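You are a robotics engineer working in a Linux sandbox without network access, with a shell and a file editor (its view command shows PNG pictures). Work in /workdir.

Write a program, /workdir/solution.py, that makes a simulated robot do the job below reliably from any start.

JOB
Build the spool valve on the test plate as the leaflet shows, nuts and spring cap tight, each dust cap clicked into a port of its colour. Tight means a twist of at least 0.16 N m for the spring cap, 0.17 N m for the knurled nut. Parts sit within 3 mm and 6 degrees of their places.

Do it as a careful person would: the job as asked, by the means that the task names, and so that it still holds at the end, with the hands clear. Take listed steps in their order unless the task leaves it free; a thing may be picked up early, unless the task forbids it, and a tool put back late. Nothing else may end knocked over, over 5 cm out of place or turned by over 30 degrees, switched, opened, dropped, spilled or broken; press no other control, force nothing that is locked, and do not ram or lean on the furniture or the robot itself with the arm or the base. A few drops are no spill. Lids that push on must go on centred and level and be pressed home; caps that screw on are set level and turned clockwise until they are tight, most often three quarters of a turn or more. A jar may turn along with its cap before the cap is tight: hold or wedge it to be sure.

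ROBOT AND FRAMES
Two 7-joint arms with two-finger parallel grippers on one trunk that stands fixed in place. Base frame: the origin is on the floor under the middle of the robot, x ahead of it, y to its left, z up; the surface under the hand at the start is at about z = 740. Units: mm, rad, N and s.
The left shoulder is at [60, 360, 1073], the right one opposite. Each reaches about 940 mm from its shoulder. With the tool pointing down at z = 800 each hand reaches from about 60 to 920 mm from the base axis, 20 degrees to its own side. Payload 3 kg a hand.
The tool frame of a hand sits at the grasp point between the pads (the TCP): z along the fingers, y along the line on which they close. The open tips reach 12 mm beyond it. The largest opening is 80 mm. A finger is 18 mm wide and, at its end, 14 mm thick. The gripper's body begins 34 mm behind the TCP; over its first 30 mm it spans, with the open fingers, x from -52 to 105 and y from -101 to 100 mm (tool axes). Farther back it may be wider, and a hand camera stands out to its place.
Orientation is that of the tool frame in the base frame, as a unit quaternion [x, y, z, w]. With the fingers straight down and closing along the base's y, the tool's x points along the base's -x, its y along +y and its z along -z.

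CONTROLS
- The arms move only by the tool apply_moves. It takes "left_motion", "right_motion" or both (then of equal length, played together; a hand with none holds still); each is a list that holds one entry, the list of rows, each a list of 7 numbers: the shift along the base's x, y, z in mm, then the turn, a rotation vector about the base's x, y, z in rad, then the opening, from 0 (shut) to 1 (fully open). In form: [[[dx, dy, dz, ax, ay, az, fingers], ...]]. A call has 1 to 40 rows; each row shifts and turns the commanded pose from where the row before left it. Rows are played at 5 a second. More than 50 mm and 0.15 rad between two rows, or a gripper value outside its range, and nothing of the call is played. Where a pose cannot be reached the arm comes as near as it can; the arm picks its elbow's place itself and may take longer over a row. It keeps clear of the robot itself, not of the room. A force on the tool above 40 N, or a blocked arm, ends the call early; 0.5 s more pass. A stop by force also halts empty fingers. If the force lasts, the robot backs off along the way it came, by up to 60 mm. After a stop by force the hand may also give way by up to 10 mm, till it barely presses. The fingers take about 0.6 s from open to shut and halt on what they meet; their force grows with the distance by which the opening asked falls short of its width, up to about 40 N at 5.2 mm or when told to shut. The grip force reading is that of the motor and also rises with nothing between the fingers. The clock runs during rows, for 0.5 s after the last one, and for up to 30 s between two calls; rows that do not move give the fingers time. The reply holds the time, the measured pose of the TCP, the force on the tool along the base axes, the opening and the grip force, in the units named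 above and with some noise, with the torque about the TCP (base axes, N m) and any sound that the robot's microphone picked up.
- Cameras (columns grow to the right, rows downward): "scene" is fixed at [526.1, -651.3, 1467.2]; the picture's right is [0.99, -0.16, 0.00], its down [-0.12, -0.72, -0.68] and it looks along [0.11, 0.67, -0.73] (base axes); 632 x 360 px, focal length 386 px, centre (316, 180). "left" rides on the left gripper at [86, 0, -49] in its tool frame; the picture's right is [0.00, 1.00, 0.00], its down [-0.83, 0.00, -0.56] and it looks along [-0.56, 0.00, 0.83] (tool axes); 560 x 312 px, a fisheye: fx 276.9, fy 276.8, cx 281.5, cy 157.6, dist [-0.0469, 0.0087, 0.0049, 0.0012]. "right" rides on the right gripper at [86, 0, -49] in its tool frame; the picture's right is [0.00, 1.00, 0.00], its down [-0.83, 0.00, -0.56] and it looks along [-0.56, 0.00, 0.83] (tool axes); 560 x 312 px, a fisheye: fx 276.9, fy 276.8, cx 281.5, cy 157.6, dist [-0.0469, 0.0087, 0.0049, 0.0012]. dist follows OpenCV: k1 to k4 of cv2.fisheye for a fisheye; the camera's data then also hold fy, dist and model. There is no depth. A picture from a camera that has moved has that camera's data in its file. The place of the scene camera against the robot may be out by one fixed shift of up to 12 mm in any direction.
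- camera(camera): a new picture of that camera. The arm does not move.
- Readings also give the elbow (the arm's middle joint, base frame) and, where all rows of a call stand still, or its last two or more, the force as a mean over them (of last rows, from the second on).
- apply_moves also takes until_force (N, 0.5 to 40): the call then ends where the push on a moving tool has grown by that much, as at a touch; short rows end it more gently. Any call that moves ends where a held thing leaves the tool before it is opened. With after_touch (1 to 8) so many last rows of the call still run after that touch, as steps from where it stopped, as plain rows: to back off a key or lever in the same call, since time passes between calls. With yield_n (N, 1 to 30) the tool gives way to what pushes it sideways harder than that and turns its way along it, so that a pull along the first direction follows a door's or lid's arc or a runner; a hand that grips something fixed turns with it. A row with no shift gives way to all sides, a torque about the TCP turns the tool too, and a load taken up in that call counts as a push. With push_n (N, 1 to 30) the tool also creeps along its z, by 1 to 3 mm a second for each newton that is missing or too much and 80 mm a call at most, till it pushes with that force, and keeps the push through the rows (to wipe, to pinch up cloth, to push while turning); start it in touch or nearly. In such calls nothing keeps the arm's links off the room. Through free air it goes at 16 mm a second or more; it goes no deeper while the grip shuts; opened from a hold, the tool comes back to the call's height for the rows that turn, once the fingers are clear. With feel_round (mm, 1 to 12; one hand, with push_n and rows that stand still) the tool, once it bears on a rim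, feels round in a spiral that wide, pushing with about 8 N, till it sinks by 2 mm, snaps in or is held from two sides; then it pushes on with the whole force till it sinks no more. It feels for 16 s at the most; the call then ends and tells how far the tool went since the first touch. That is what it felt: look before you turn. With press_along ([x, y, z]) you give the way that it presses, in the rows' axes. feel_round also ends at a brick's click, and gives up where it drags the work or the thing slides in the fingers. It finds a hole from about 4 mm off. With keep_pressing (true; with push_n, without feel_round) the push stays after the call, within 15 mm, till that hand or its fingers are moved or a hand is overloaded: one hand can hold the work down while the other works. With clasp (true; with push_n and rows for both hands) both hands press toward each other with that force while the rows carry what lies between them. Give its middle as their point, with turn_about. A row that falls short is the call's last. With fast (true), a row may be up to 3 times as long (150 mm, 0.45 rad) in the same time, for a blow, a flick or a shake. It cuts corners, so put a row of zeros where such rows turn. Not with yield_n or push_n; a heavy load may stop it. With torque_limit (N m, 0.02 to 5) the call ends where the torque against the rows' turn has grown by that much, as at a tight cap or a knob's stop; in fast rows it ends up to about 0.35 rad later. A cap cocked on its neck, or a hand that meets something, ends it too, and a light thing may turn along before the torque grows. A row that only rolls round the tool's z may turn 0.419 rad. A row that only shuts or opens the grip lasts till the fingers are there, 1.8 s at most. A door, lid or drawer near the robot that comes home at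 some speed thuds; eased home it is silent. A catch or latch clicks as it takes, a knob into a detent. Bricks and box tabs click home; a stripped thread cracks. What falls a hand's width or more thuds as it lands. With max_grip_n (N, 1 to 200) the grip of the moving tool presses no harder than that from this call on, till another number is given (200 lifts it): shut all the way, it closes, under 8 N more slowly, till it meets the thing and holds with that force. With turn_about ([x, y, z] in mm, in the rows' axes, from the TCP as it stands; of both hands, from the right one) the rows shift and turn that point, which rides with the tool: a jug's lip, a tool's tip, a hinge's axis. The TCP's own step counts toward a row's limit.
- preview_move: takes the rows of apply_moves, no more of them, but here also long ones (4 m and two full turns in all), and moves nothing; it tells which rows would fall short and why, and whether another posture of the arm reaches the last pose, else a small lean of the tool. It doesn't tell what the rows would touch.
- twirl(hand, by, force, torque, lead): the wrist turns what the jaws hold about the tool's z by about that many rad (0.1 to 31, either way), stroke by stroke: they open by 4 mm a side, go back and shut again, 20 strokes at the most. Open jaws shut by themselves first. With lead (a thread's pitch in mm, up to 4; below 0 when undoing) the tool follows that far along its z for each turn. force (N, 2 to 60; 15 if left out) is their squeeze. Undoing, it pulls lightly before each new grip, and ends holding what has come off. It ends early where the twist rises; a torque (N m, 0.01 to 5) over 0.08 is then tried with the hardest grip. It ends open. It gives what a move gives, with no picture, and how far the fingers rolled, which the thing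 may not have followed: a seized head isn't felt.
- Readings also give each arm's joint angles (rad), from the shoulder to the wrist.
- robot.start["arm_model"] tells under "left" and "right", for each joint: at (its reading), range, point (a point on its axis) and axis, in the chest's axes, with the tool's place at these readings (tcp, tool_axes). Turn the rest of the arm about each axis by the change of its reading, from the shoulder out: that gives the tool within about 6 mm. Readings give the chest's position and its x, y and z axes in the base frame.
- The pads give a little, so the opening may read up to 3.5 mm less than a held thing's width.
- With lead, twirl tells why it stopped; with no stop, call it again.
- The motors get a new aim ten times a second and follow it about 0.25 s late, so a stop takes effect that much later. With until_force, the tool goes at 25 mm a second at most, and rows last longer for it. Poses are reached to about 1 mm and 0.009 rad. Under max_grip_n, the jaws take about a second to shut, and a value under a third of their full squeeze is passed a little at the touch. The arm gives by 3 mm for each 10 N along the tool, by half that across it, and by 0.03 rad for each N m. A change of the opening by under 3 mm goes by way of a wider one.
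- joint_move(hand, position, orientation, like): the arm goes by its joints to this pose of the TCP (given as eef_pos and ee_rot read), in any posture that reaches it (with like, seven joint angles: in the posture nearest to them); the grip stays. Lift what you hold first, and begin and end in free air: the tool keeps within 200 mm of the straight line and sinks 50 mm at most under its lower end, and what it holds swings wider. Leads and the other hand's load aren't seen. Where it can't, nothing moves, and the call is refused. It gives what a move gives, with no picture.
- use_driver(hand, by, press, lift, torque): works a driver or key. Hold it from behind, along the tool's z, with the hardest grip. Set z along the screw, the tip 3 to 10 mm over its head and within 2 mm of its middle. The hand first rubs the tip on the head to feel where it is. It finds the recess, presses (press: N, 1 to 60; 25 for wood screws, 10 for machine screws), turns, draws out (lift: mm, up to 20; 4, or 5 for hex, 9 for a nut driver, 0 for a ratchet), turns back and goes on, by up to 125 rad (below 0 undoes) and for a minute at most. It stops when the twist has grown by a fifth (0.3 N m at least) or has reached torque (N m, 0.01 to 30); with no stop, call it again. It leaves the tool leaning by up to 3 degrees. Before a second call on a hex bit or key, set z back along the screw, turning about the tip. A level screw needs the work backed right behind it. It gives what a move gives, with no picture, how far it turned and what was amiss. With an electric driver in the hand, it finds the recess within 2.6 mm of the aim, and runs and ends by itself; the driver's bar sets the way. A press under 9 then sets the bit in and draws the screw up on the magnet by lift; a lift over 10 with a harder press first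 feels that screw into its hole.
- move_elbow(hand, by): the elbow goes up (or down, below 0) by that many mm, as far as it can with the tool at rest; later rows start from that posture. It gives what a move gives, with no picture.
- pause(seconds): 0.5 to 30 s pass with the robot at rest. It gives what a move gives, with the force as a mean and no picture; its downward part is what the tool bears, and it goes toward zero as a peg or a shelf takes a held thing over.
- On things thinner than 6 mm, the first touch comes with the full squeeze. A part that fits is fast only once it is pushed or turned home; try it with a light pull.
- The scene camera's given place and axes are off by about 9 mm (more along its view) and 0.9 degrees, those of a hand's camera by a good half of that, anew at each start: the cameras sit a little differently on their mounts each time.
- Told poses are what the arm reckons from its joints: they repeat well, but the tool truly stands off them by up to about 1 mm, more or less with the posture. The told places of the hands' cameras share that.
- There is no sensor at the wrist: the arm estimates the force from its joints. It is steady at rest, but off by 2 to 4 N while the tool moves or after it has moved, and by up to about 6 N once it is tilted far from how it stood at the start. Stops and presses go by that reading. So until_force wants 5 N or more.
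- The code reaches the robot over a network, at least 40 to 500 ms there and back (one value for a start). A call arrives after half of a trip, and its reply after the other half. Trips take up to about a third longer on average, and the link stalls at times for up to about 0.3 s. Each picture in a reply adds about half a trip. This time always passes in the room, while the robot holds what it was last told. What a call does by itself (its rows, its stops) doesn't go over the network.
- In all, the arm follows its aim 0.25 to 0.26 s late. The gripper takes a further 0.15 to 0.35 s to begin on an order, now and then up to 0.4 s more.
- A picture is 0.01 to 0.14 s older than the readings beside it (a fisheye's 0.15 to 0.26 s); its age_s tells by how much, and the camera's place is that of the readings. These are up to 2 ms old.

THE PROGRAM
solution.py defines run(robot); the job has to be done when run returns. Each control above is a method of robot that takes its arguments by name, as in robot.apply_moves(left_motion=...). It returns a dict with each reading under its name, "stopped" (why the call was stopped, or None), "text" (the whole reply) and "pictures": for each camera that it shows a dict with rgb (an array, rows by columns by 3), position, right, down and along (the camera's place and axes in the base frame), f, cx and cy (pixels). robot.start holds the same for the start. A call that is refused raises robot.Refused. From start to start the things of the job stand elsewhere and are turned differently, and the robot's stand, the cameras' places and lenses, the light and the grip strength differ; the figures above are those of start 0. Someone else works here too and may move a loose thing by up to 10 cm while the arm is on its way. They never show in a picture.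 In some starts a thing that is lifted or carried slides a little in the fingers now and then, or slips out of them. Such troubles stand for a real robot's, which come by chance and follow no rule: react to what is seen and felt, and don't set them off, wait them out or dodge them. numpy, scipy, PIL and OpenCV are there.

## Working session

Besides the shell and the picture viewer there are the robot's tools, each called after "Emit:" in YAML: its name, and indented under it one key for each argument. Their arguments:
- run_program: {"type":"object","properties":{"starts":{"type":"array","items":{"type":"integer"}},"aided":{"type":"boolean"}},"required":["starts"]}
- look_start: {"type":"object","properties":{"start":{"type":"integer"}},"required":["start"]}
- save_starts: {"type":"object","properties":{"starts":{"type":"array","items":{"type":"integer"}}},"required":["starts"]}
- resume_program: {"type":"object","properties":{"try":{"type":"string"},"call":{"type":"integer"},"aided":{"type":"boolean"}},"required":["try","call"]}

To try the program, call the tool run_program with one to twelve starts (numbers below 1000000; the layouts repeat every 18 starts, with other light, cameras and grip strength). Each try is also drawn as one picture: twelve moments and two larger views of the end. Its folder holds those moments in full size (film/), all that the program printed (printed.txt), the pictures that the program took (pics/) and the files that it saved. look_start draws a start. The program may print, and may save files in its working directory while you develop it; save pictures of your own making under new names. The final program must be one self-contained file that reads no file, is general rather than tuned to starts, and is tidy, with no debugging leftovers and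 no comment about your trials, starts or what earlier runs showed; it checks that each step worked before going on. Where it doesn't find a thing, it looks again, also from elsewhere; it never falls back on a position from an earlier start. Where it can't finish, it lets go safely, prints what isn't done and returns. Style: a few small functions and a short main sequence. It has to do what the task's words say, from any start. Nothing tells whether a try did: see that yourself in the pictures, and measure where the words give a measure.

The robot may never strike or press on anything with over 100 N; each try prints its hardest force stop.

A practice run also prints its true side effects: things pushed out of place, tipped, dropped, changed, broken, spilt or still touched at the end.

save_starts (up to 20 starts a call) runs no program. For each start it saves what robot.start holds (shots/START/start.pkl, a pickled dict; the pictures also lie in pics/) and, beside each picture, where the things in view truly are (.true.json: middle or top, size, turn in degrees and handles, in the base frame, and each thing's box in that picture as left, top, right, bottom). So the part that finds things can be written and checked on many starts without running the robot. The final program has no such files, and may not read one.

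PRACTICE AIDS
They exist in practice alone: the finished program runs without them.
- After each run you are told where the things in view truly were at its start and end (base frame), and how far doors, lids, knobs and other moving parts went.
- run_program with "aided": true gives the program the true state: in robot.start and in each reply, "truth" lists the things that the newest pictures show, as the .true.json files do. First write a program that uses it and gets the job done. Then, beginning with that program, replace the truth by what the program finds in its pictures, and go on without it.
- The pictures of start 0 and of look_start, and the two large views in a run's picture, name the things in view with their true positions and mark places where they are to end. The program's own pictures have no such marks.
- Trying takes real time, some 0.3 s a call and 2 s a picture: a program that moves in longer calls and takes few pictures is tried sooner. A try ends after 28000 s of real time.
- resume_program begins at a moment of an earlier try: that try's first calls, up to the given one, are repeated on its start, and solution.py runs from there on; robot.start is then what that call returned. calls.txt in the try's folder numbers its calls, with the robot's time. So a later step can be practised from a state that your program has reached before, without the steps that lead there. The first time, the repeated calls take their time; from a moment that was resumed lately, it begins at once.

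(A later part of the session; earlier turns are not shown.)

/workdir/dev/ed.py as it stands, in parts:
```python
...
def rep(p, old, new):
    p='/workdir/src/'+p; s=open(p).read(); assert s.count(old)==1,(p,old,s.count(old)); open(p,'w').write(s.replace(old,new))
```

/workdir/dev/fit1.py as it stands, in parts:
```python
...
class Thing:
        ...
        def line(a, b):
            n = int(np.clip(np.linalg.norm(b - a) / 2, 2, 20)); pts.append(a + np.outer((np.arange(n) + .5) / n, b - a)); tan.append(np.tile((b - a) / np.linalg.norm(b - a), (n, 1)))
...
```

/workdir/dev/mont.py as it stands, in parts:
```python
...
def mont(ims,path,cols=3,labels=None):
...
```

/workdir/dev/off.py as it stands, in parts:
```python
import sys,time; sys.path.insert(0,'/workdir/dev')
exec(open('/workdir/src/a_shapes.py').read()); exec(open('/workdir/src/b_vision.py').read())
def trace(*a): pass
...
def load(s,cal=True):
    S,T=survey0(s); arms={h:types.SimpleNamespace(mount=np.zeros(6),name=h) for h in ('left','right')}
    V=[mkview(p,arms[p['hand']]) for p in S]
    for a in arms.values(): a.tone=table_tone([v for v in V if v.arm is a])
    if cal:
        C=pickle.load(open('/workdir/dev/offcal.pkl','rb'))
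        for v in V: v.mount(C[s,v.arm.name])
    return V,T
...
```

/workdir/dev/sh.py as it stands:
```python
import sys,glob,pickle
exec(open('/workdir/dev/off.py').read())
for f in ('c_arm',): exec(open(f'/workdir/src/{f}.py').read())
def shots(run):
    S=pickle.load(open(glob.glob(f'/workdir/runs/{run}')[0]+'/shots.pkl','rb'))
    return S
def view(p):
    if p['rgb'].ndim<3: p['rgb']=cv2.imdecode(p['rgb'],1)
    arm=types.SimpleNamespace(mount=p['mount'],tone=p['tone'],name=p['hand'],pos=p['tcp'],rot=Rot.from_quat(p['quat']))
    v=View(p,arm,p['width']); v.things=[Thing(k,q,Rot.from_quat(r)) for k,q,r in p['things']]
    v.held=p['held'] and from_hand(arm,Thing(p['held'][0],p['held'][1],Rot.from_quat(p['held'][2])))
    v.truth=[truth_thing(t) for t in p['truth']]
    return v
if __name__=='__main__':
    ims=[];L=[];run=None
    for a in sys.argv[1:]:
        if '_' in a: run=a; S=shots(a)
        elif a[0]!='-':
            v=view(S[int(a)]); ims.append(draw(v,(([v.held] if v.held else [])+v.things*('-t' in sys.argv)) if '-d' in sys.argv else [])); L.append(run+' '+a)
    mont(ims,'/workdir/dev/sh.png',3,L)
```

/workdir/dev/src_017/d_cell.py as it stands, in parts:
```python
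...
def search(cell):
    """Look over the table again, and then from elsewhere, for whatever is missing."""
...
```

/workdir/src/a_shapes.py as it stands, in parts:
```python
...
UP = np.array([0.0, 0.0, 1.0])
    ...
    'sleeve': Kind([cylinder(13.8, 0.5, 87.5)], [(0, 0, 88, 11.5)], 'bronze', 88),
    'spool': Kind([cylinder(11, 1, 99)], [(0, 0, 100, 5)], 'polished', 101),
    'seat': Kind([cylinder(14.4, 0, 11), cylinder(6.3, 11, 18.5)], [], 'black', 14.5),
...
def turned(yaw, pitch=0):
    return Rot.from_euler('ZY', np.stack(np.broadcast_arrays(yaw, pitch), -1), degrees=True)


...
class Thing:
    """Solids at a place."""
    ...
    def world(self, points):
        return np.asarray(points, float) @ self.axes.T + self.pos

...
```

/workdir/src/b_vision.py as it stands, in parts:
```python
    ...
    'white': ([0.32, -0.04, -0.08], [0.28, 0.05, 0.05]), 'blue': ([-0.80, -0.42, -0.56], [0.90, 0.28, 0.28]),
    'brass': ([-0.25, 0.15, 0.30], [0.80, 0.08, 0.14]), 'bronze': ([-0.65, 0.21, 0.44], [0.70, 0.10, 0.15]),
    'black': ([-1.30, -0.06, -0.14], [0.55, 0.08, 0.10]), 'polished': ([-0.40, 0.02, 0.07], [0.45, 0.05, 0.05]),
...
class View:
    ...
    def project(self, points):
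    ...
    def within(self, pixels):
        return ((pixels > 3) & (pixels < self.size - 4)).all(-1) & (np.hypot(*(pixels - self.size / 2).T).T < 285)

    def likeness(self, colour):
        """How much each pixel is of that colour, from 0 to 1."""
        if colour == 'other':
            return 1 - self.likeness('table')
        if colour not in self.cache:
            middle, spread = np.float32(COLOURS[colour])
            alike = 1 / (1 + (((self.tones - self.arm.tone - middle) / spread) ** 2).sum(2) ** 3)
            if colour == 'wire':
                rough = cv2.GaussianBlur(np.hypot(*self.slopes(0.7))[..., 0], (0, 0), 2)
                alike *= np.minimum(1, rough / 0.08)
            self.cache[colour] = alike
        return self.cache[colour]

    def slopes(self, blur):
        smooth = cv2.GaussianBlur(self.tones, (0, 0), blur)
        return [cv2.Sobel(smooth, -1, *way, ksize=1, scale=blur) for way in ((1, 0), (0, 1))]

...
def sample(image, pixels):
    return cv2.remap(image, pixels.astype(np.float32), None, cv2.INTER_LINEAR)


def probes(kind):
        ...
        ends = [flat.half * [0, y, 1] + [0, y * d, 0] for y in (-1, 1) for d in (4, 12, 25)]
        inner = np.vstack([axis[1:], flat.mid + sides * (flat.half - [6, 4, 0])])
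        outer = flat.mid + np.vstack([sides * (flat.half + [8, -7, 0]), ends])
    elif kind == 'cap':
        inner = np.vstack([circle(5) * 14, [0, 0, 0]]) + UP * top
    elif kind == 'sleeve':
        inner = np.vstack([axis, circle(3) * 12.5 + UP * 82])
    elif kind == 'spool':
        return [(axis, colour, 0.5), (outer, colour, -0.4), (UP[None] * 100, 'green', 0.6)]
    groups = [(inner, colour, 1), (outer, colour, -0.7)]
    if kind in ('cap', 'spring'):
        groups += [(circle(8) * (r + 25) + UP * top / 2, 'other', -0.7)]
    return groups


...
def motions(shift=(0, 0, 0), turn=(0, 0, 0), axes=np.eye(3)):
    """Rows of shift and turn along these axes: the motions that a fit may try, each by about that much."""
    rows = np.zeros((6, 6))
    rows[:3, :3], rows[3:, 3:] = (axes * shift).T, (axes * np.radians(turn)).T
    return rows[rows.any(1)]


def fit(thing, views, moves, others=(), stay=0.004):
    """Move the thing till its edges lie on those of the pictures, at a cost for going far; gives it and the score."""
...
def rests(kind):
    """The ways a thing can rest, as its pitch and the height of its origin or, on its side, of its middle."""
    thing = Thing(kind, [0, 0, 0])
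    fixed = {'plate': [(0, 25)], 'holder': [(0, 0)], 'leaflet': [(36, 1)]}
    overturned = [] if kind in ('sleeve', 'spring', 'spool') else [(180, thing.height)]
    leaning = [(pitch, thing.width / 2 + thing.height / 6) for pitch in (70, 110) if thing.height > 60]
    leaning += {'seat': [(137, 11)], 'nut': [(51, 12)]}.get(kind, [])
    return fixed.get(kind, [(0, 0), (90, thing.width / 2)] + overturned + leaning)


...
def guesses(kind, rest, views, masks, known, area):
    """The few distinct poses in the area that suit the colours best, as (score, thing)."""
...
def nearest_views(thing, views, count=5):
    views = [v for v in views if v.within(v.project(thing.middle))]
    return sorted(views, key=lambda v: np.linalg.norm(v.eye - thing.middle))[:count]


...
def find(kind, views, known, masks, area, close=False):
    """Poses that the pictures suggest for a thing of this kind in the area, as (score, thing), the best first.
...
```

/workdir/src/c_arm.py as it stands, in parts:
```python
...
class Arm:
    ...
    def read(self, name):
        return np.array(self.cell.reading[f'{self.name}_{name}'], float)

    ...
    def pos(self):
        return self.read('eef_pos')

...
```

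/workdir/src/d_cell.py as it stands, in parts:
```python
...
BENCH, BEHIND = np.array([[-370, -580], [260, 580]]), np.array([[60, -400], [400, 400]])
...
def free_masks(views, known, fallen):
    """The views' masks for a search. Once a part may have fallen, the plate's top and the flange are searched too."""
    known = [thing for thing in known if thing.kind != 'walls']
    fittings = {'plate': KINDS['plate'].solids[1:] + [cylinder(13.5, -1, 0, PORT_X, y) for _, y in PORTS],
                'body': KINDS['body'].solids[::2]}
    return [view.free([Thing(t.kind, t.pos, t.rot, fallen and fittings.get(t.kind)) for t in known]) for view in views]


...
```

View /workdir/dev/sh.png

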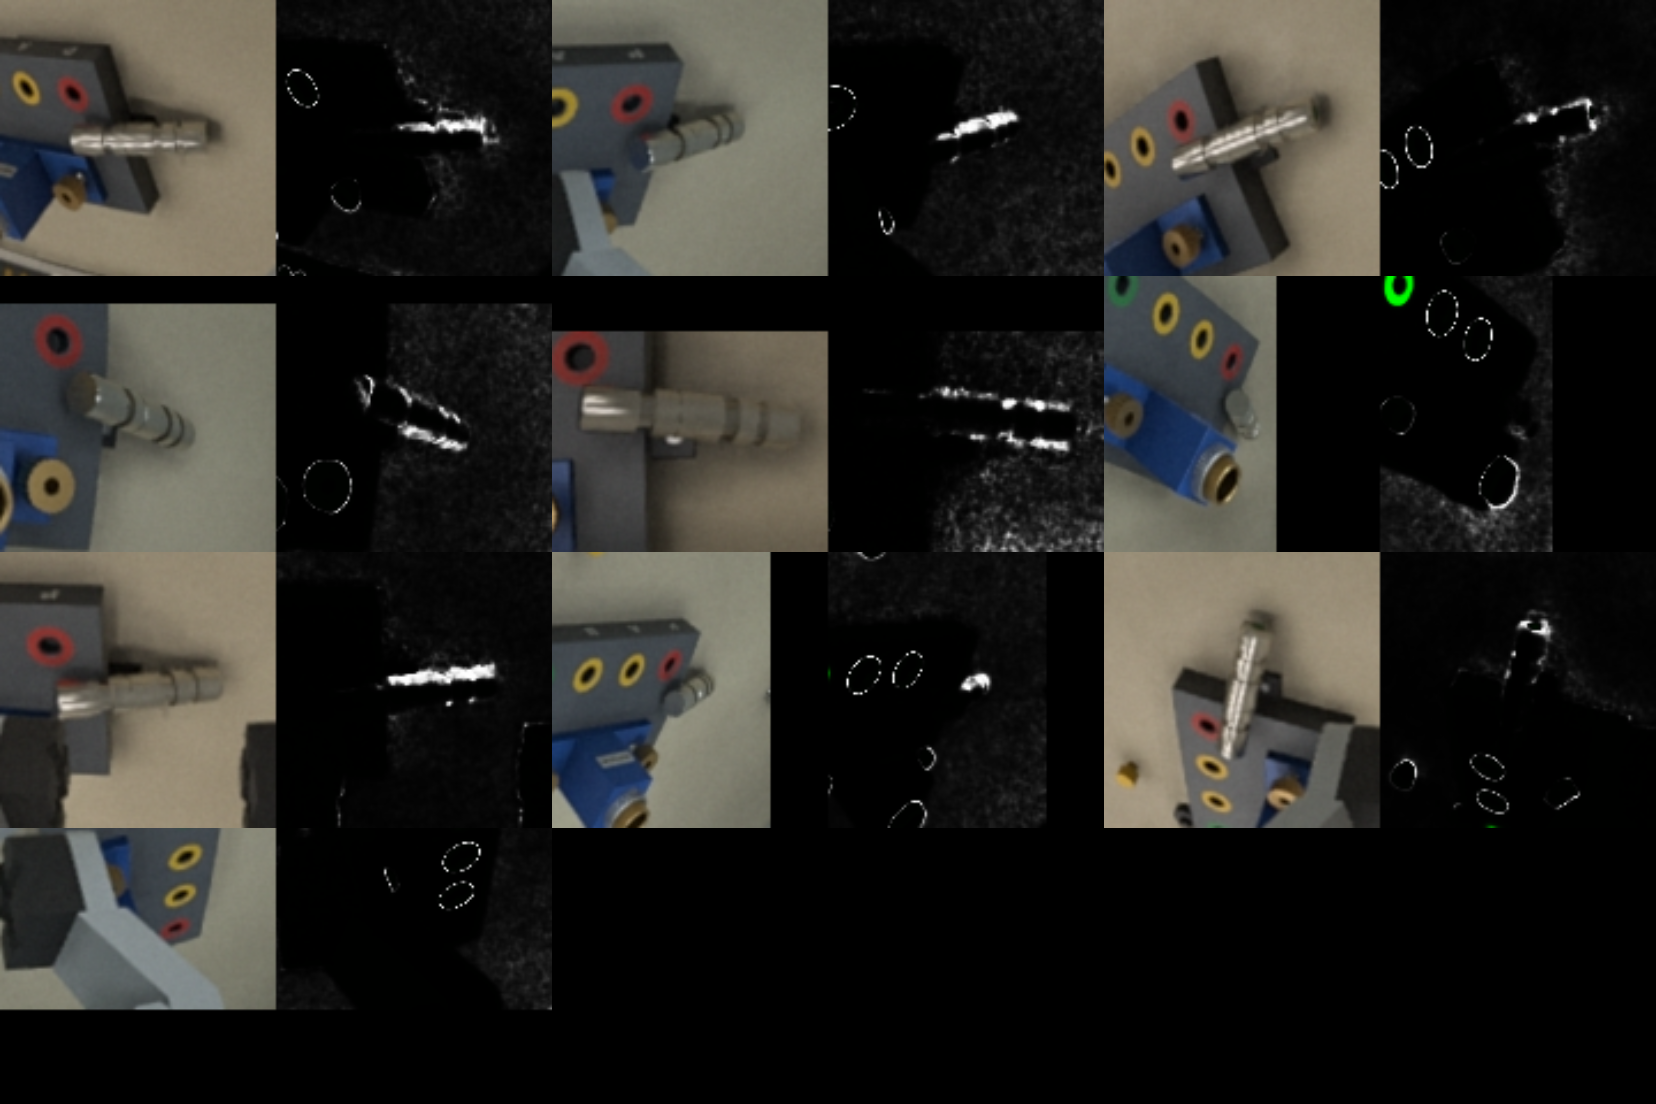

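```bash
cd /workdir; export OMP_NUM_THREADS=1; cat > dev/tmp.py <<'E'
import pickle,glob,collections
for d in sorted(glob.glob('/workdir/runs/*/shots.pkl')):
    try: S=pickle.load(open(d,'rb'))
    except Exception as e: continue
    C=collections.defaultdict(list)
    for i,p in enumerate(S):
        if not isinstance(p,dict): break
        for t in p.get('truth') or []:
            if t.get('tilt',0)>20 and 'leaflet' not in t['name'] and not (p.get('held')): C[t['name'],tuple(round(c/5)*5 for c in t['centre']),round(t['tilt']/5)*5].append(i)
    for k,v in C.items():
        if len(v)>2 and k[0] in('passed spool','spring cap','coil spring','bronze sleeve','valve body'): print(d.split('/')[-2],k,v[0],v[-1],len(v))
E
python3 dev/tmp.py
```

```text
018_start13 ('valve body', (655, -65, 785), 90) 37 53 16
018_start5 ('bronze sleeve', (770, 10, 755), 90) 52 78 27
018_start6 ('passed spool', (640, 285, 750), 90) 45 88 44
018_start8 ('bronze sleeve', (640, 355, 755), 90) 38 53 16
018_start8 ('bronze sleeve', (700, 170, 810), 180) 61 96 28
021_start13 ('valve body', (660, -65, 785), 90) 37 68 31
021_start14 ('bronze sleeve', (750, 15, 755), 90) 23 41 18
021_start14 ('bronze sleeve', (410, -110, 755), 90) 43 47 5
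021_start14 ('bronze sleeve', (410, -110, 785), 180) 49 103 52
021_start15 ('spring cap', (560, -85, 760), 90) 121 137 16
021_start6 ('valve body', (760, 120, 770), 100) 26 111 83
022_start2 ('passed spool', (610, 95, 765), 110) 88 242 155
```

```bash
cd /workdir; export OMP_NUM_THREADS=1; grep -n 'spool' runs/018_start6/log.txt | cut -c1-200 | head -20; cat > dev/tmp.py <<'E'
import sys; sys.argv=['x']
exec(open('/workdir/dev/sh.py').read().split("if __name__")[0]); exec(open('/workdir/src/d_cell.py').read())
def best_lying(V,c,tilt):
    o=[]
    for y in range(0,360,15):
        r=turned(y,tilt); t=Thing('spool',c-r.apply(UP*50),r)
        o.append(fit(t,nearest_views(t,V),motions([1,1,0.5],[0,2,5],turned(y).as_matrix()),[],0)[::-1])
    return max(o,key=score_of)
ims=[]
for run,a,b in (('022_start2',89,99),('018_start6',47,60)):
    S=shots(run); V=[view(S[i]) for i in range(a,b)]
    T=[t for s in S[a:b] for t in s['truth'] if 'spool' in t['name']][0]
    s,t=best_lying(V,np.array(T['centre']),T['tilt']); print(run,s,t.middle,t.yaw)
    for v in V:
        pts=t.world(np.outer(np.linspace(10,90,17),UP)); px=v.project(pts)
        if v.within(px).all():
            c=sample(v.tones,px[None])[0]-v.arm.tone
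            rough=cv2.GaussianBlur(np.hypot(*v.slopes(0.7))[..., 0], (0, 0), 2)
            print(' ',round(np.linalg.norm(v.eye-t.middle)),np.median(c,0).round(2),c.std(0).round(2),'rough',np.median(sample(rough,px[None])).round(3),np.median(rough).round(3),*[f'{k} {sample(v.likeness(k),px[None]).mean():.2f}' for k in('polished','wire','matt','table','green')])
            if run[:3]=='018':
                x,y=v.project(t.middle).astype(int); ims.append(cv2.resize(cv2.copyMakeBorder(v.picture['rgb'],90,90,90,90,0)[y:y+180,x:x+180],None,fx=2,fy=2))
mont(ims,'/workdir/dev/sh.png',4,['']*len(ims))
E
python3 dev/tmp.py
```

```text
14:87s/222/28 #59 [19] found spool [650.53 336.54 740.  ] yaw 99.6 tilt 0.0 err [-0.47 -0.46 -0.5 ] tilt 0 yaw -93.0 True
87:711s/1068/49 #297 STEP spool [650.53 336.54 740.  ] up True left y-45 p0 > y-75 p0 at [701.64 -30.25 765.66] cost 1.6
88:718s/1075/49 #301    sighting spool [-0.16  0.66  0.  ] edges 0.40 colour 0.68
89:718s/1075/50 #301 [42] above spool [650.37 337.2  740.78] yaw 99.6 tilt 0.0 err [-0.63  0.2   0.28] tilt 0 yaw -93.0
90:727s/1085/50 #309 [43] close spool [650.55 337.14 740.56] yaw 99.6 tilt 0.0 err [-0.45  0.14  0.06] tilt 0 yaw -93.0
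94:821s/1210/54 #380 [65] found spool [675.75 224.55 751.  ] yaw 116.2 tilt 90.0 err [ 13.86 -17.06   0.  ] tilt 90 yaw -154.0 False
97:839s/1231/54 #391 ASIDE spool [675.75 224.55 751.  ] up False left y-64 p0 > y-45 p0 at [ 525. -185.  751.] cost 1.5
98:844s/1237/54 #395    sighting spool [-0.8  -0.55  0.  ] edges 0.28 colour 0.10
99:844s/1237/54 #395 TROUBLE the spool is not where it was
101:885s/1291/56 #428 [82] found spool [652.19 241.31 751.  ] yaw 110.4 tilt 90.0 err [-5.07  1.7   0.  ] tilt 90 yaw -154.0 False
105:892s/1300/56 #433 ASIDE spool [652.19 241.31 751.  ] up False left y-70 p0 > y-45 p0 at [ 525. -185.  751.] cost 1.6
109:896s/1307/57 #438 ASIDE spool [652.19 241.31 751.  ] up False left y-70 p0 > y-45 p0 at [ 525. -185.  751.] cost 5.4
022_start2 0.41284677 [600.95  84.56 758.64] -117.25975368445552
  458 [-0.61  0.   -0.04] [0.52 0.22 0.08] rough 0.172 0.007 polished 0.15 wire 0.17 matt 0.03 table 0.23 green 0.00
  425 [-0.66  0.01 -0.01] [0.48 0.21 0.09] rough 0.122 0.007 polished 0.26 wire 0.02 matt 0.01 table 0.23 green 0.01
  411 [-0.31 -0.02 -0.09] [0.54 0.17 0.05] rough 0.191 0.008 polished 0.00 wire 0.35 matt 0.21 table 0.12 green 0.00
  354 [-0.36 -0.02 -0.04] [0.25 0.2  0.06] rough 0.076 0.011 polished 0.02 wire 0.33 matt 0.02 table 0.39 green 0.01
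  301 [-0.58 -0.02 -0.05] [0.28 0.17 0.07] rough 0.064 0.01 polished 0.03 wire 0.19 matt 0.03 table 0.25 green 0.01
  562 [-0.42 -0.02 -0.03] [0.18 0.18 0.06] rough 0.081 0.009 polished 0.01 wire 0.36 matt 0.01 table 0.32 green 0.01
  381 [-0.51  0.01  0.  ] [0.61 0.19 0.09] rough 0.11 0.007 polished 0.22 wire 0.08 matt 0.03 table 0.21 green 0.00
  592 [-0.6   0.   -0.09] [0.2  0.18 0.08] rough 0.146 0.007 polished 0.28 wire 0.11 matt 0.01 table 0.24 green 0.01
  455 [-0.09 -0.02 -0.09] [0.36 0.17 0.03] rough 0.175 0.007 polished 0.00 wire 0.50 matt 0.24 table 0.18 green 0.00
  609 [ 0.11 -0.06 -0.13] [0.3  0.23 0.01] rough 0.062 0.007 polished 0.00 wire 0.05 matt 0.76 table 0.00 green 0.00
018_start6 0.3225463 [645.35 286.53 754.1 ] 116.0938481570853
  574 [-0.25 -0.03 -0.05] [0.23 0.01 0.02] rough 0.076 0.005 polished 0.01 wire 0.67 matt 0.15 table 0.29 green 0.01
  309 [-0.31 -0.02 -0.02] [0.08 0.01 0.01] rough 0.112 0.005 polished 0.03 wire 0.40 matt 0.01 table 0.78 green 0.01
  499 [-0.21 -0.03 -0.04] [0.17 0.01 0.02] rough 0.083 0.01 polished 0.01 wire 0.63 matt 0.08 table 0.34 green 0.01
  344 [-0.16 -0.04 -0.03] [0.14 0.01 0.02] rough 0.103 0.008 polished 0.05 wire 0.55 matt 0.03 table 0.37 green 0.01
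  439 [ 0.09 -0.03 -0.08] [0.23 0.01 0.03] rough 0.147 0.005 polished 0.00 wire 0.70 matt 0.26 table 0.18 green 0.00
  324 [-0.26 -0.02 -0.01] [0.1  0.01 0.01] rough 0.102 0.006 polished 0.07 wire 0.27 matt 0.01 table 0.86 green 0.01
  449 [-0.04 -0.03 -0.07] [0.31 0.02 0.03] rough 0.172 0.005 polished 0.00 wire 0.63 matt 0.39 table 0.14 green 0.01
  599 [-0.25 -0.03 -0.04] [0.22 0.   0.02] rough 0.072 0.006 polished 0.01 wire 0.72 matt 0.16 table 0.23 green 0.01
  322 [-0.33 -0.02 -0.02] [0.08 0.01 0.02] rough 0.103 0.005 polished 0.07 wire 0.35 matt 0.01 table 0.73 green 0.01
  504 [-0.3  -0.03 -0.04] [0.19 0.01 0.02] rough 0.086 0.007 polished 0.01 wire 0.61 matt 0.10 table 0.28 green 0.01
```

View /workdir/dev/sh.png

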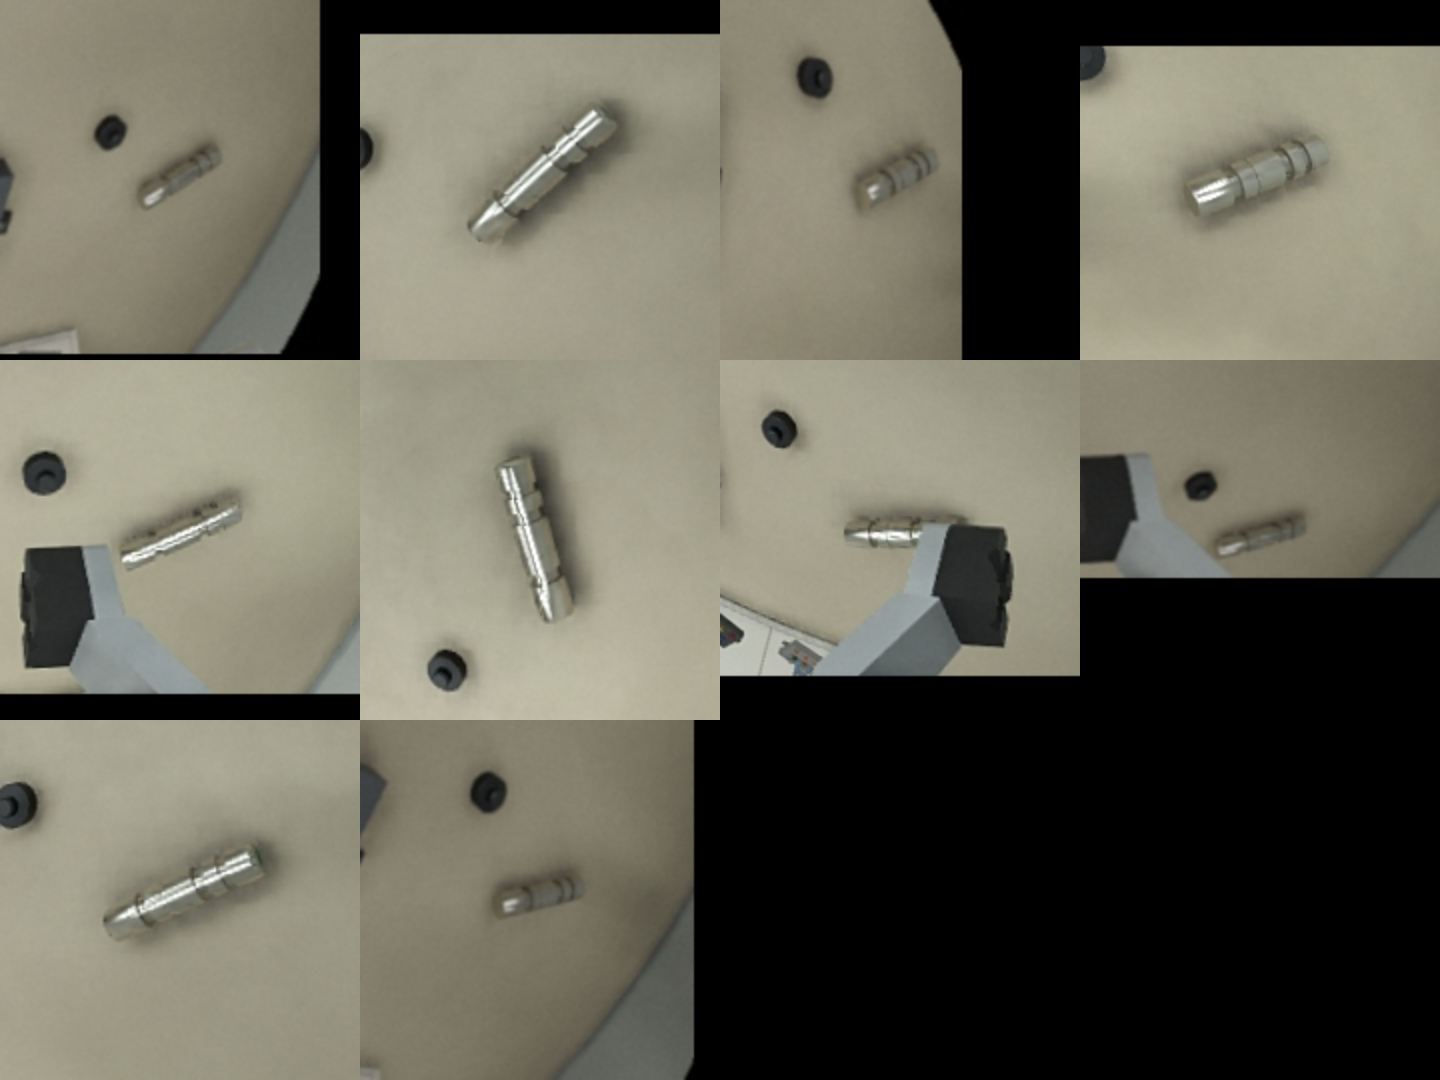

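```bash
cd /workdir; export OMP_NUM_THREADS=1; cat > dev/tmp.py <<'E'
import sys,re; sys.argv=['x']
exec(open('/workdir/dev/sh.py').read().split("if __name__")[0]); exec(open('/workdir/src/d_cell.py').read())
ims=[]
for d in sorted(glob.glob('/workdir/runs/02[12]*'))+sorted(glob.glob('/workdir/runs/018*')):
    L=[re.search(r'\[(\d+)\] close spool \[(.*?)\].*tilt 0.0',l) for l in open(d+'/log.txt')]; L=[m for m in L if m]
    if not L: continue
    S=shots(d.split('/')[-1]); m=L[0]; v=view(S[int(m[1])]); pos=np.array(m[2].split(),float)
    a0=np.arctan2(*(v.eye-pos)[1::-1])
    A,Z=np.meshgrid(a0+np.radians(np.linspace(-70,70,110)),np.arange(104,-4,-0.125))
    P=pos+np.dstack([11*np.cos(A),11*np.sin(A),Z])
    im=cv2.remap(v.picture['rgb'],v.project(P).astype(np.float32),None,cv2.INTER_CUBIC)
    ims.append(im)
    if len(ims)==10: break
r=np.zeros((864,50,3),np.uint8)
for z in range(0,101,5): cv2.putText(r,str(z),(0,int((104-z)*8)+4),0,.45,(255,255,255)); cv2.line(r,(32,int((104-z)*8)),(50,int((104-z)*8)),(255,255,255))
cv2.imwrite('/workdir/dev/sh.png',np.hstack([r]+ims+[r])[...,::-1])
E
python3 dev/tmp.py
```

```text
(no output)
```

View /workdir/dev/sh.png

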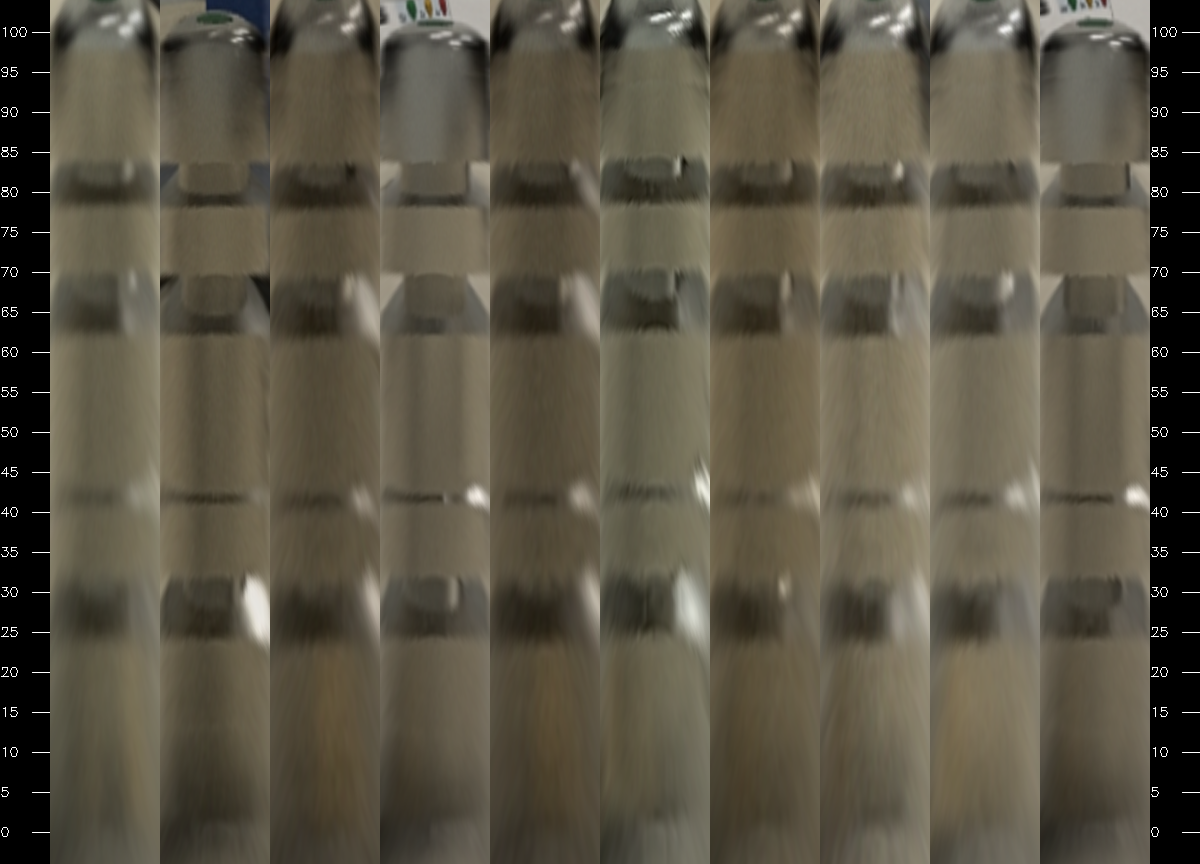

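```bash
cd /workdir; export OMP_NUM_THREADS=1; cp -r src dev/src_022; python3 - <<'E'
exec(open('/workdir/dev/ed.py').read())
rep('a_shapes',"[(0, 0, 100, 5)], 'polished', 101),","[(0, 0, 100, 5)] + [(0, 0, z, 11) for z in (24, 32, 62, 70, 78, 84)],\n                  'polished', 101),")
rep('b_vision',"'brass': ([-0.25, 0.15, 0.30], [0.80, 0.08, 0.14])","'brass': ([-0.40, 0.17, 0.36], [0.80, 0.09, 0.18])")
rep('b_vision',"""            self.cache[colour] = alike
""","""            self.cache[colour] = np.maximum(alike, self.likeness('wire')) if colour == 'polished' else alike
""")
rep('b_vision',"[(axis, colour, 0.5), (outer, colour, -0.4), (UP[None] * 100, 'green', 0.6)]","[(axis, colour, 0.8), (outer, colour, -0.6), (UP[None] * 100, 'green', 0.6)]")
rep('b_vision',"('sleeve', 'spring', 'spool') else","('sleeve', 'spring') else")
E
cat dev/ed.py; cat > dev/tmp.py <<'E'
import sys; sys.argv=['x']
exec(open('/workdir/dev/sh.py').read().split("if __name__")[0]); exec(open('/workdir/src/d_cell.py').read())
for run,a,b,k in (('022_start2',89,99,100),('018_start6',46,56,66),('018_start6',56,66,66)):
    S=shots(run); V=[view(S[i]) for i in range(a,b)]
    T=[t for s in S[a:b] for t in s['truth'] if 'spool' in t['name']][0]; print(run,T)
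    known=[t for t in view(S[k]).things if t.kind not in ('spool','seat','spring')] 
    m=free_masks(V,known,True)
    for rest in rests('spool'):
        print(rest,[(round(float(s),2),*t.middle.round().tolist(),round(t.yaw)) for s,t in guesses('spool',rest,V,m,known,known[0].pos[:2]+BENCH)][:3])
    for s,t in find('spool',V,known,m,known[0].pos[:2]+BENCH)[:5]: print('  F',round(s,2),t.middle,round(t.yaw),np.degrees(np.arccos(t.axes[2,2])).round())
E
python3 dev/tmp.py; cat dev/o7.py
```

```text
def sub(p, a, b, new):
    p='/workdir/src/'+p; s=open(p).read(); i=s.index(a); j=s.index(b,i) if b else len(s); open(p,'w').write(s[:i]+new+s[j:])
def rep(p, old, new):
    p='/workdir/src/'+p; s=open(p).read(); assert s.count(old)==1,(p,old,s.count(old)); open(p,'w').write(s.replace(old,new))
022_start2 {'name': 'passed spool', 'centre': [611.0, 96.0, 767.0], 'size': [22.0, 22.0, 100.0], 'yaw': 151.0, 'tilt': 109, 'foot_top_z': [736.0, 798.0]}
(0, 0) [(0.17, 335.0, 522.0, 790.0, 59), (0.16, 309.0, 515.0, 790.0, 159), (0.11, 718.0, 443.0, 790.0, -9)]
(90, np.float64(11.0)) [(0.19, 311.0, 546.0, 751.0, 67), (0.19, 613.0, 100.0, 751.0, -77), (0.13, 331.0, 500.0, 751.0, 45)]
(70, np.float64(27.5)) [(0.24, 310.0, 540.0, 768.0, 14), (0.17, 410.0, 518.0, 768.0, 65), (0.16, 410.0, 550.0, 768.0, 3)]
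(110, np.float64(27.5)) [(0.18, 321.0, 543.0, 768.0, -2), (0.18, 601.0, 100.0, 768.0, 81), (0.16, 370.0, 535.0, 768.0, 109)]
018_start6 {'name': 'passed spool', 'centre': [640.0, 286.0, 751.0], 'size': [22.0, 22.0, 100.0], 'yaw': -154.0, 'tilt': 90, 'foot_top_z': [736.0, 767.0]}
(0, 0) [(0.17, 342.0, 514.0, 790.0, -134), (0.13, 654.0, 280.0, 790.0, 134), (0.1, 943.0, 289.0, 790.0, 156)]
(90, np.float64(11.0)) [(0.3, 627.0, 291.0, 751.0, 118), (0.18, 659.0, 245.0, 751.0, 178), (0.18, 679.0, 248.0, 751.0, 20)]
(70, np.float64(27.5)) [(0.14, 353.0, 550.0, 768.0, 178), (0.12, 644.0, 312.0, 768.0, 106), (0.12, 939.0, 298.0, 768.0, -62)]
(110, np.float64(27.5)) [(0.14, 946.0, 287.0, 768.0, 111), (0.14, 371.0, 540.0, 768.0, -12), (0.13, 627.0, 277.0, 768.0, 111)]
018_start6 {'name': 'passed spool', 'centre': [640.0, 286.0, 751.0], 'size': [22.0, 22.0, 100.0], 'yaw': -154.0, 'tilt': 90, 'foot_top_z': [736.0, 767.0]}
(0, 0) [(0.15, 882.0, 260.0, 790.0, -5), (0.1, 360.0, 512.0, 790.0, -124), (0.1, 838.0, 244.0, 790.0, 123)]
(90, np.float64(11.0)) [(0.4, 639.0, 265.0, 751.0, -64), (0.29, 648.0, 246.0, 751.0, 117), (0.29, 616.0, 314.0, 751.0, 115)]
(70, np.float64(27.5)) [(0.18, 332.0, 509.0, 768.0, 173), (0.17, 332.0, 486.0, 768.0, -178), (0.15, 332.0, 414.0, 768.0, -175)]
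(110, np.float64(27.5)) [(0.14, 876.0, 269.0, 768.0, -78), (0.14, 927.0, 294.0, 768.0, 78), (0.13, 623.0, 251.0, 768.0, 76)]
exec(open('/workdir/dev/off.py').read())
for f in ('c_arm','d_cell'): exec(open(f'/workdir/src/{f}.py').read())
import collections
def job(a):
    global trace,RNG,examine,find
    s,seed=a; RNG=np.random.default_rng(seed); t0=time.time()
    V,T=load(s); TT=[truth_thing(t) for t in T]; R=[]; out=[]
    cell=Cell(types.SimpleNamespace(start={})); cell.fixed=[Thing('plate',PL[s]),Thing('walls',PL[s])]
    O=[]; trace=lambda *a: O.append(a)
    def compare(tag,t,score,plain,moved):
        k=t.kind; tr=min([q for q in TT if q.kind==k],key=lambda q:np.linalg.norm(q.pos-t.pos)); err=np.linalg.norm((tr.middle-t.middle)[:2])
        far=lambda o:min(np.linalg.norm((o[3]-q.middle)[:2]) for q in TT if q.kind==k)>(60 if o[2] not in (0,180) else 20)
        Q=[o for o in O if o[1]==k]; O.clear()
        alt=[o[5]+o[6] for o in Q if far(o)]; rest=[o[5]+o[6] for o in Q if not far(o) and o[2]!=0]
        if err>(8 if k=='leaflet' else 4.5) or ((not t.upright or not plain) and k!='leaflet'): out.append(f'{k} up {t.upright} plain {plain} score {score:.2f} err {err:.0f}')
        R.append((k,score,score-max(alt+[0]),score-max(rest+[0]),err))
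    cell.compare=compare; examine=lambda c,p: None
    locate_missing(cell,V)
    if out or cell.missing: print(a,out,'MISSING' if cell.missing else '',cell.missing,f'{time.time()-t0:.0f}s',flush=True)
    return R
from multiprocessing import Pool
A=collections.defaultdict(list)
with Pool(2) as P:
    for R in P.imap(job,[(s,seed) for seed in range(int(sys.argv[1]),int(sys.argv[2])) for s in (map(int,sys.argv[3:]) if sys.argv[3:] else range(18))]):
        for r in R: A[r[0]].append(r[1:])
for k,a in A.items(): a=np.array(a); print(f'{k:8} min score, margin place, margin rest',a.min(0)[:3],'max err',a[:,3].max().round(1))Traceback (most recent call last):
  File "<stdin>", line 2, in <module>
  File "<string>", line 4, in rep
FileNotFoundError: [Errno 2] No such file or directory: '/workdir/src/a_shapes'
```

```bash
cd /workdir; export OMP_NUM_THREADS=1; python3 - <<'E'
exec(open('/workdir/dev/ed.py').read())
rep('a_shapes.py',"[(0, 0, 100, 5)], 'polished', 101),","[(0, 0, 100, 5)] + [(0, 0, z, 11) for z in (24, 32, 62, 70, 78, 84)],\n                  'polished', 101),")
rep('b_vision.py',"'brass': ([-0.25, 0.15, 0.30], [0.80, 0.08, 0.14])","'brass': ([-0.40, 0.17, 0.36], [0.80, 0.09, 0.18])")
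rep('b_vision.py',"""            self.cache[colour] = alike
""","""            self.cache[colour] = np.maximum(alike, self.likeness('wire')) if colour == 'polished' else alike
""")
rep('b_vision.py',"[(axis, colour, 0.5), (outer, colour, -0.4), (UP[None] * 100, 'green', 0.6)]","[(np.linspace(UP * 4, UP * 96, 9), colour, 0.8), (outer, colour, -0.5), (UP[None] * 100, 'green', 0.6)]")
rep('b_vision.py',"('sleeve', 'spring', 'spool') else","('sleeve', 'spring') else")
E
python3 dev/tmp.py
```

```text
022_start2 {'name': 'passed spool', 'centre': [611.0, 96.0, 767.0], 'size': [22.0, 22.0, 100.0], 'yaw': 151.0, 'tilt': 109, 'foot_top_z': [736.0, 798.0]}
(0, 0) [(0.29, 656.0, 326.0, 790.0, 110), (0.27, 376.0, 523.0, 790.0, 108), (0.26, 602.0, 69.0, 815.0, -152)]
(90, np.float64(11.0)) [(0.33, 609.0, 99.0, 751.0, 83), (0.32, 548.0, 3.0, 751.0, -87), (0.28, 607.0, 99.0, 751.0, -93)]
(180, np.float64(99.0)) [(0.29, 334.0, 529.0, 790.0, 23), (0.26, 656.0, 327.0, 790.0, -77), (0.24, 611.0, 115.0, 790.0, 159)]
(70, np.float64(27.5)) [(0.37, 543.0, -18.0, 768.0, 101), (0.34, 544.0, -64.0, 768.0, -101), (0.34, 681.0, -53.0, 793.0, -94)]
(110, np.float64(27.5)) [(0.47, 680.0, 14.0, 793.0, -84), (0.37, 545.0, 9.0, 768.0, -79), (0.31, 546.0, 56.0, 768.0, -85)]
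  F 0.56 [559.94  18.09 751.  ] 90 90.0
  F 0.48 [610.91  95.13 766.71] 84 109.0
  F 0.48 [610.55  96.52 751.  ] 82 90.0
  F 0.42 [624.49  41.62 776.5 ] 162 90.0
018_start6 {'name': 'passed spool', 'centre': [640.0, 286.0, 751.0], 'size': [22.0, 22.0, 100.0], 'yaw': -154.0, 'tilt': 90, 'foot_top_z': [736.0, 767.0]}
(0, 0) [(0.25, 492.0, -31.0, 790.0, 58), (0.25, 604.0, 21.0, 790.0, -170), (0.25, 637.0, 286.0, 790.0, -40)]
(90, np.float64(11.0)) [(0.44, 635.0, 276.0, 751.0, 116), (0.42, 626.0, 293.0, 751.0, 116), (0.42, 644.0, 258.0, 751.0, -64)]
(180, np.float64(99.0)) [(0.28, 604.0, 33.0, 790.0, -42), (0.27, 338.0, 517.0, 790.0, -61), (0.26, 636.0, 287.0, 790.0, -120)]
(70, np.float64(27.5)) [(0.41, 726.0, -87.0, 793.0, 101), (0.31, 642.0, 279.0, 768.0, -61), (0.27, 634.0, 301.0, 768.0, 104)]
(110, np.float64(27.5)) [(0.26, 633.0, 302.0, 768.0, -77), (0.26, 652.0, 248.0, 768.0, 111), (0.25, 501.0, -42.0, 768.0, 107)]
  F 0.54 [640.37 284.57 751.  ] 116 90.0
  F 0.47 [643.94 286.33 751.  ] 117 90.0
  F 0.45 [646.28 272.59 751.  ] -64 90.0
018_start6 {'name': 'passed spool', 'centre': [640.0, 286.0, 751.0], 'size': [22.0, 22.0, 100.0], 'yaw': -154.0, 'tilt': 90, 'foot_top_z': [736.0, 767.0]}
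(0, 0) [(0.26, 492.0, -30.0, 790.0, -43), (0.26, 627.0, 304.0, 790.0, 38), (0.24, 621.0, 308.0, 790.0, 157)]
(90, np.float64(11.0)) [(0.47, 632.0, 279.0, 751.0, 117), (0.4, 621.0, 301.0, 751.0, 116), (0.38, 731.0, -34.0, 777.0, -89)]
(180, np.float64(99.0)) [(0.27, 491.0, -29.0, 790.0, -148), (0.26, 620.0, 318.0, 790.0, -91), (0.26, 903.0, 276.0, 790.0, -129)]
(70, np.float64(27.5)) [(0.35, 600.0, -83.0, 768.0, -96), (0.33, 630.0, 290.0, 768.0, 112), (0.27, 593.0, -20.0, 768.0, -111)]
(110, np.float64(27.5)) [(0.36, 635.0, 281.0, 768.0, -69), (0.33, 636.0, 295.0, 768.0, -63), (0.27, 595.0, 33.0, 768.0, 74)]
  F 0.54 [718.54 -17.14 776.66] 91 90.0
  F 0.47 [633.06 282.16 751.  ] 116 90.0
  F 0.46 [632.5  283.63 751.  ] -64 90.0
```

```bash
cd /workdir; export OMP_NUM_THREADS=1; cat > dev/tmp2.py <<'E'
import sys; sys.argv=['x']
exec(open('/workdir/dev/sh.py').read().split("if __name__")[0]); exec(open('/workdir/src/d_cell.py').read())
ims=[]
for run,a,ks in (('022_start2',89,(0,2,4)),('022_start9',None,(1,5,8))):
    S=shots(run)
    if a is None: a=[i for i,s in enumerate(S) if np.linalg.norm(s['tcp']-S[0]['tcp'])<3][3]
    print([ (np.linalg.norm(S[a+k]['tcp']-S[k]['tcp']).round(1), round((Rot.from_quat(S[a+k]['quat'])*Rot.from_quat(S[k]['quat']).inv()).magnitude(),4)) for k in range(10)])
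    for k in ks:
        v,b=view(S[a+k]),view(S[k])
        new,old=[cv2.GaussianBlur(x.tones,(0,0),1) for x in (v,b)]
        off=np.median(new-old,axis=(0,1)); print(off)
        new=new-off; K=np.ones((5,5))
        ch=np.clip((np.maximum(new-cv2.dilate(old,K),cv2.erode(old,K)-new)/np.float32([0.15,0.05,0.05])).max(2),0,1)
        ims+=[b.picture['rgb'][::-1,::-1],v.picture['rgb'][::-1,::-1],np.dstack([(ch*255).astype(np.uint8)]*3)[::-1,::-1]]
mont(ims,'/workdir/dev/sh.png',3,['']*len(ims))
E
python3 dev/tmp2.py
```

```text
[(np.float64(1.4), 0.0128), (np.float64(2.2), 0.0118), (np.float64(1.8), 0.0114), (np.float64(0.5), 0.0064), (np.float64(1.5), 0.005), (np.float64(1.0), 0.0101), (np.float64(1.2), 0.005), (np.float64(1.6), 0.004), (np.float64(1.0), 0.0044), (np.float64(0.9), 0.0053)]
[-0.02  0.    0.  ]
[-0.01  0.    0.  ]
[-0.09  0.    0.  ]
[(np.float64(0.7), 0.0056), (np.float64(0.7), 0.0045), (np.float64(0.9), 0.0049), (np.float64(0.7), 0.0035), (np.float64(0.8), 0.0117), (np.float64(1.3), 0.0064), (np.float64(2.0), 0.0163), (np.float64(1.4), 0.0035), (np.float64(0.4), 0.0069), (np.float64(0.9), 0.0072)]
[0.01 0.   0.  ]
[-0.03 -0.   -0.  ]
[ 0.06 -0.    0.  ]
```

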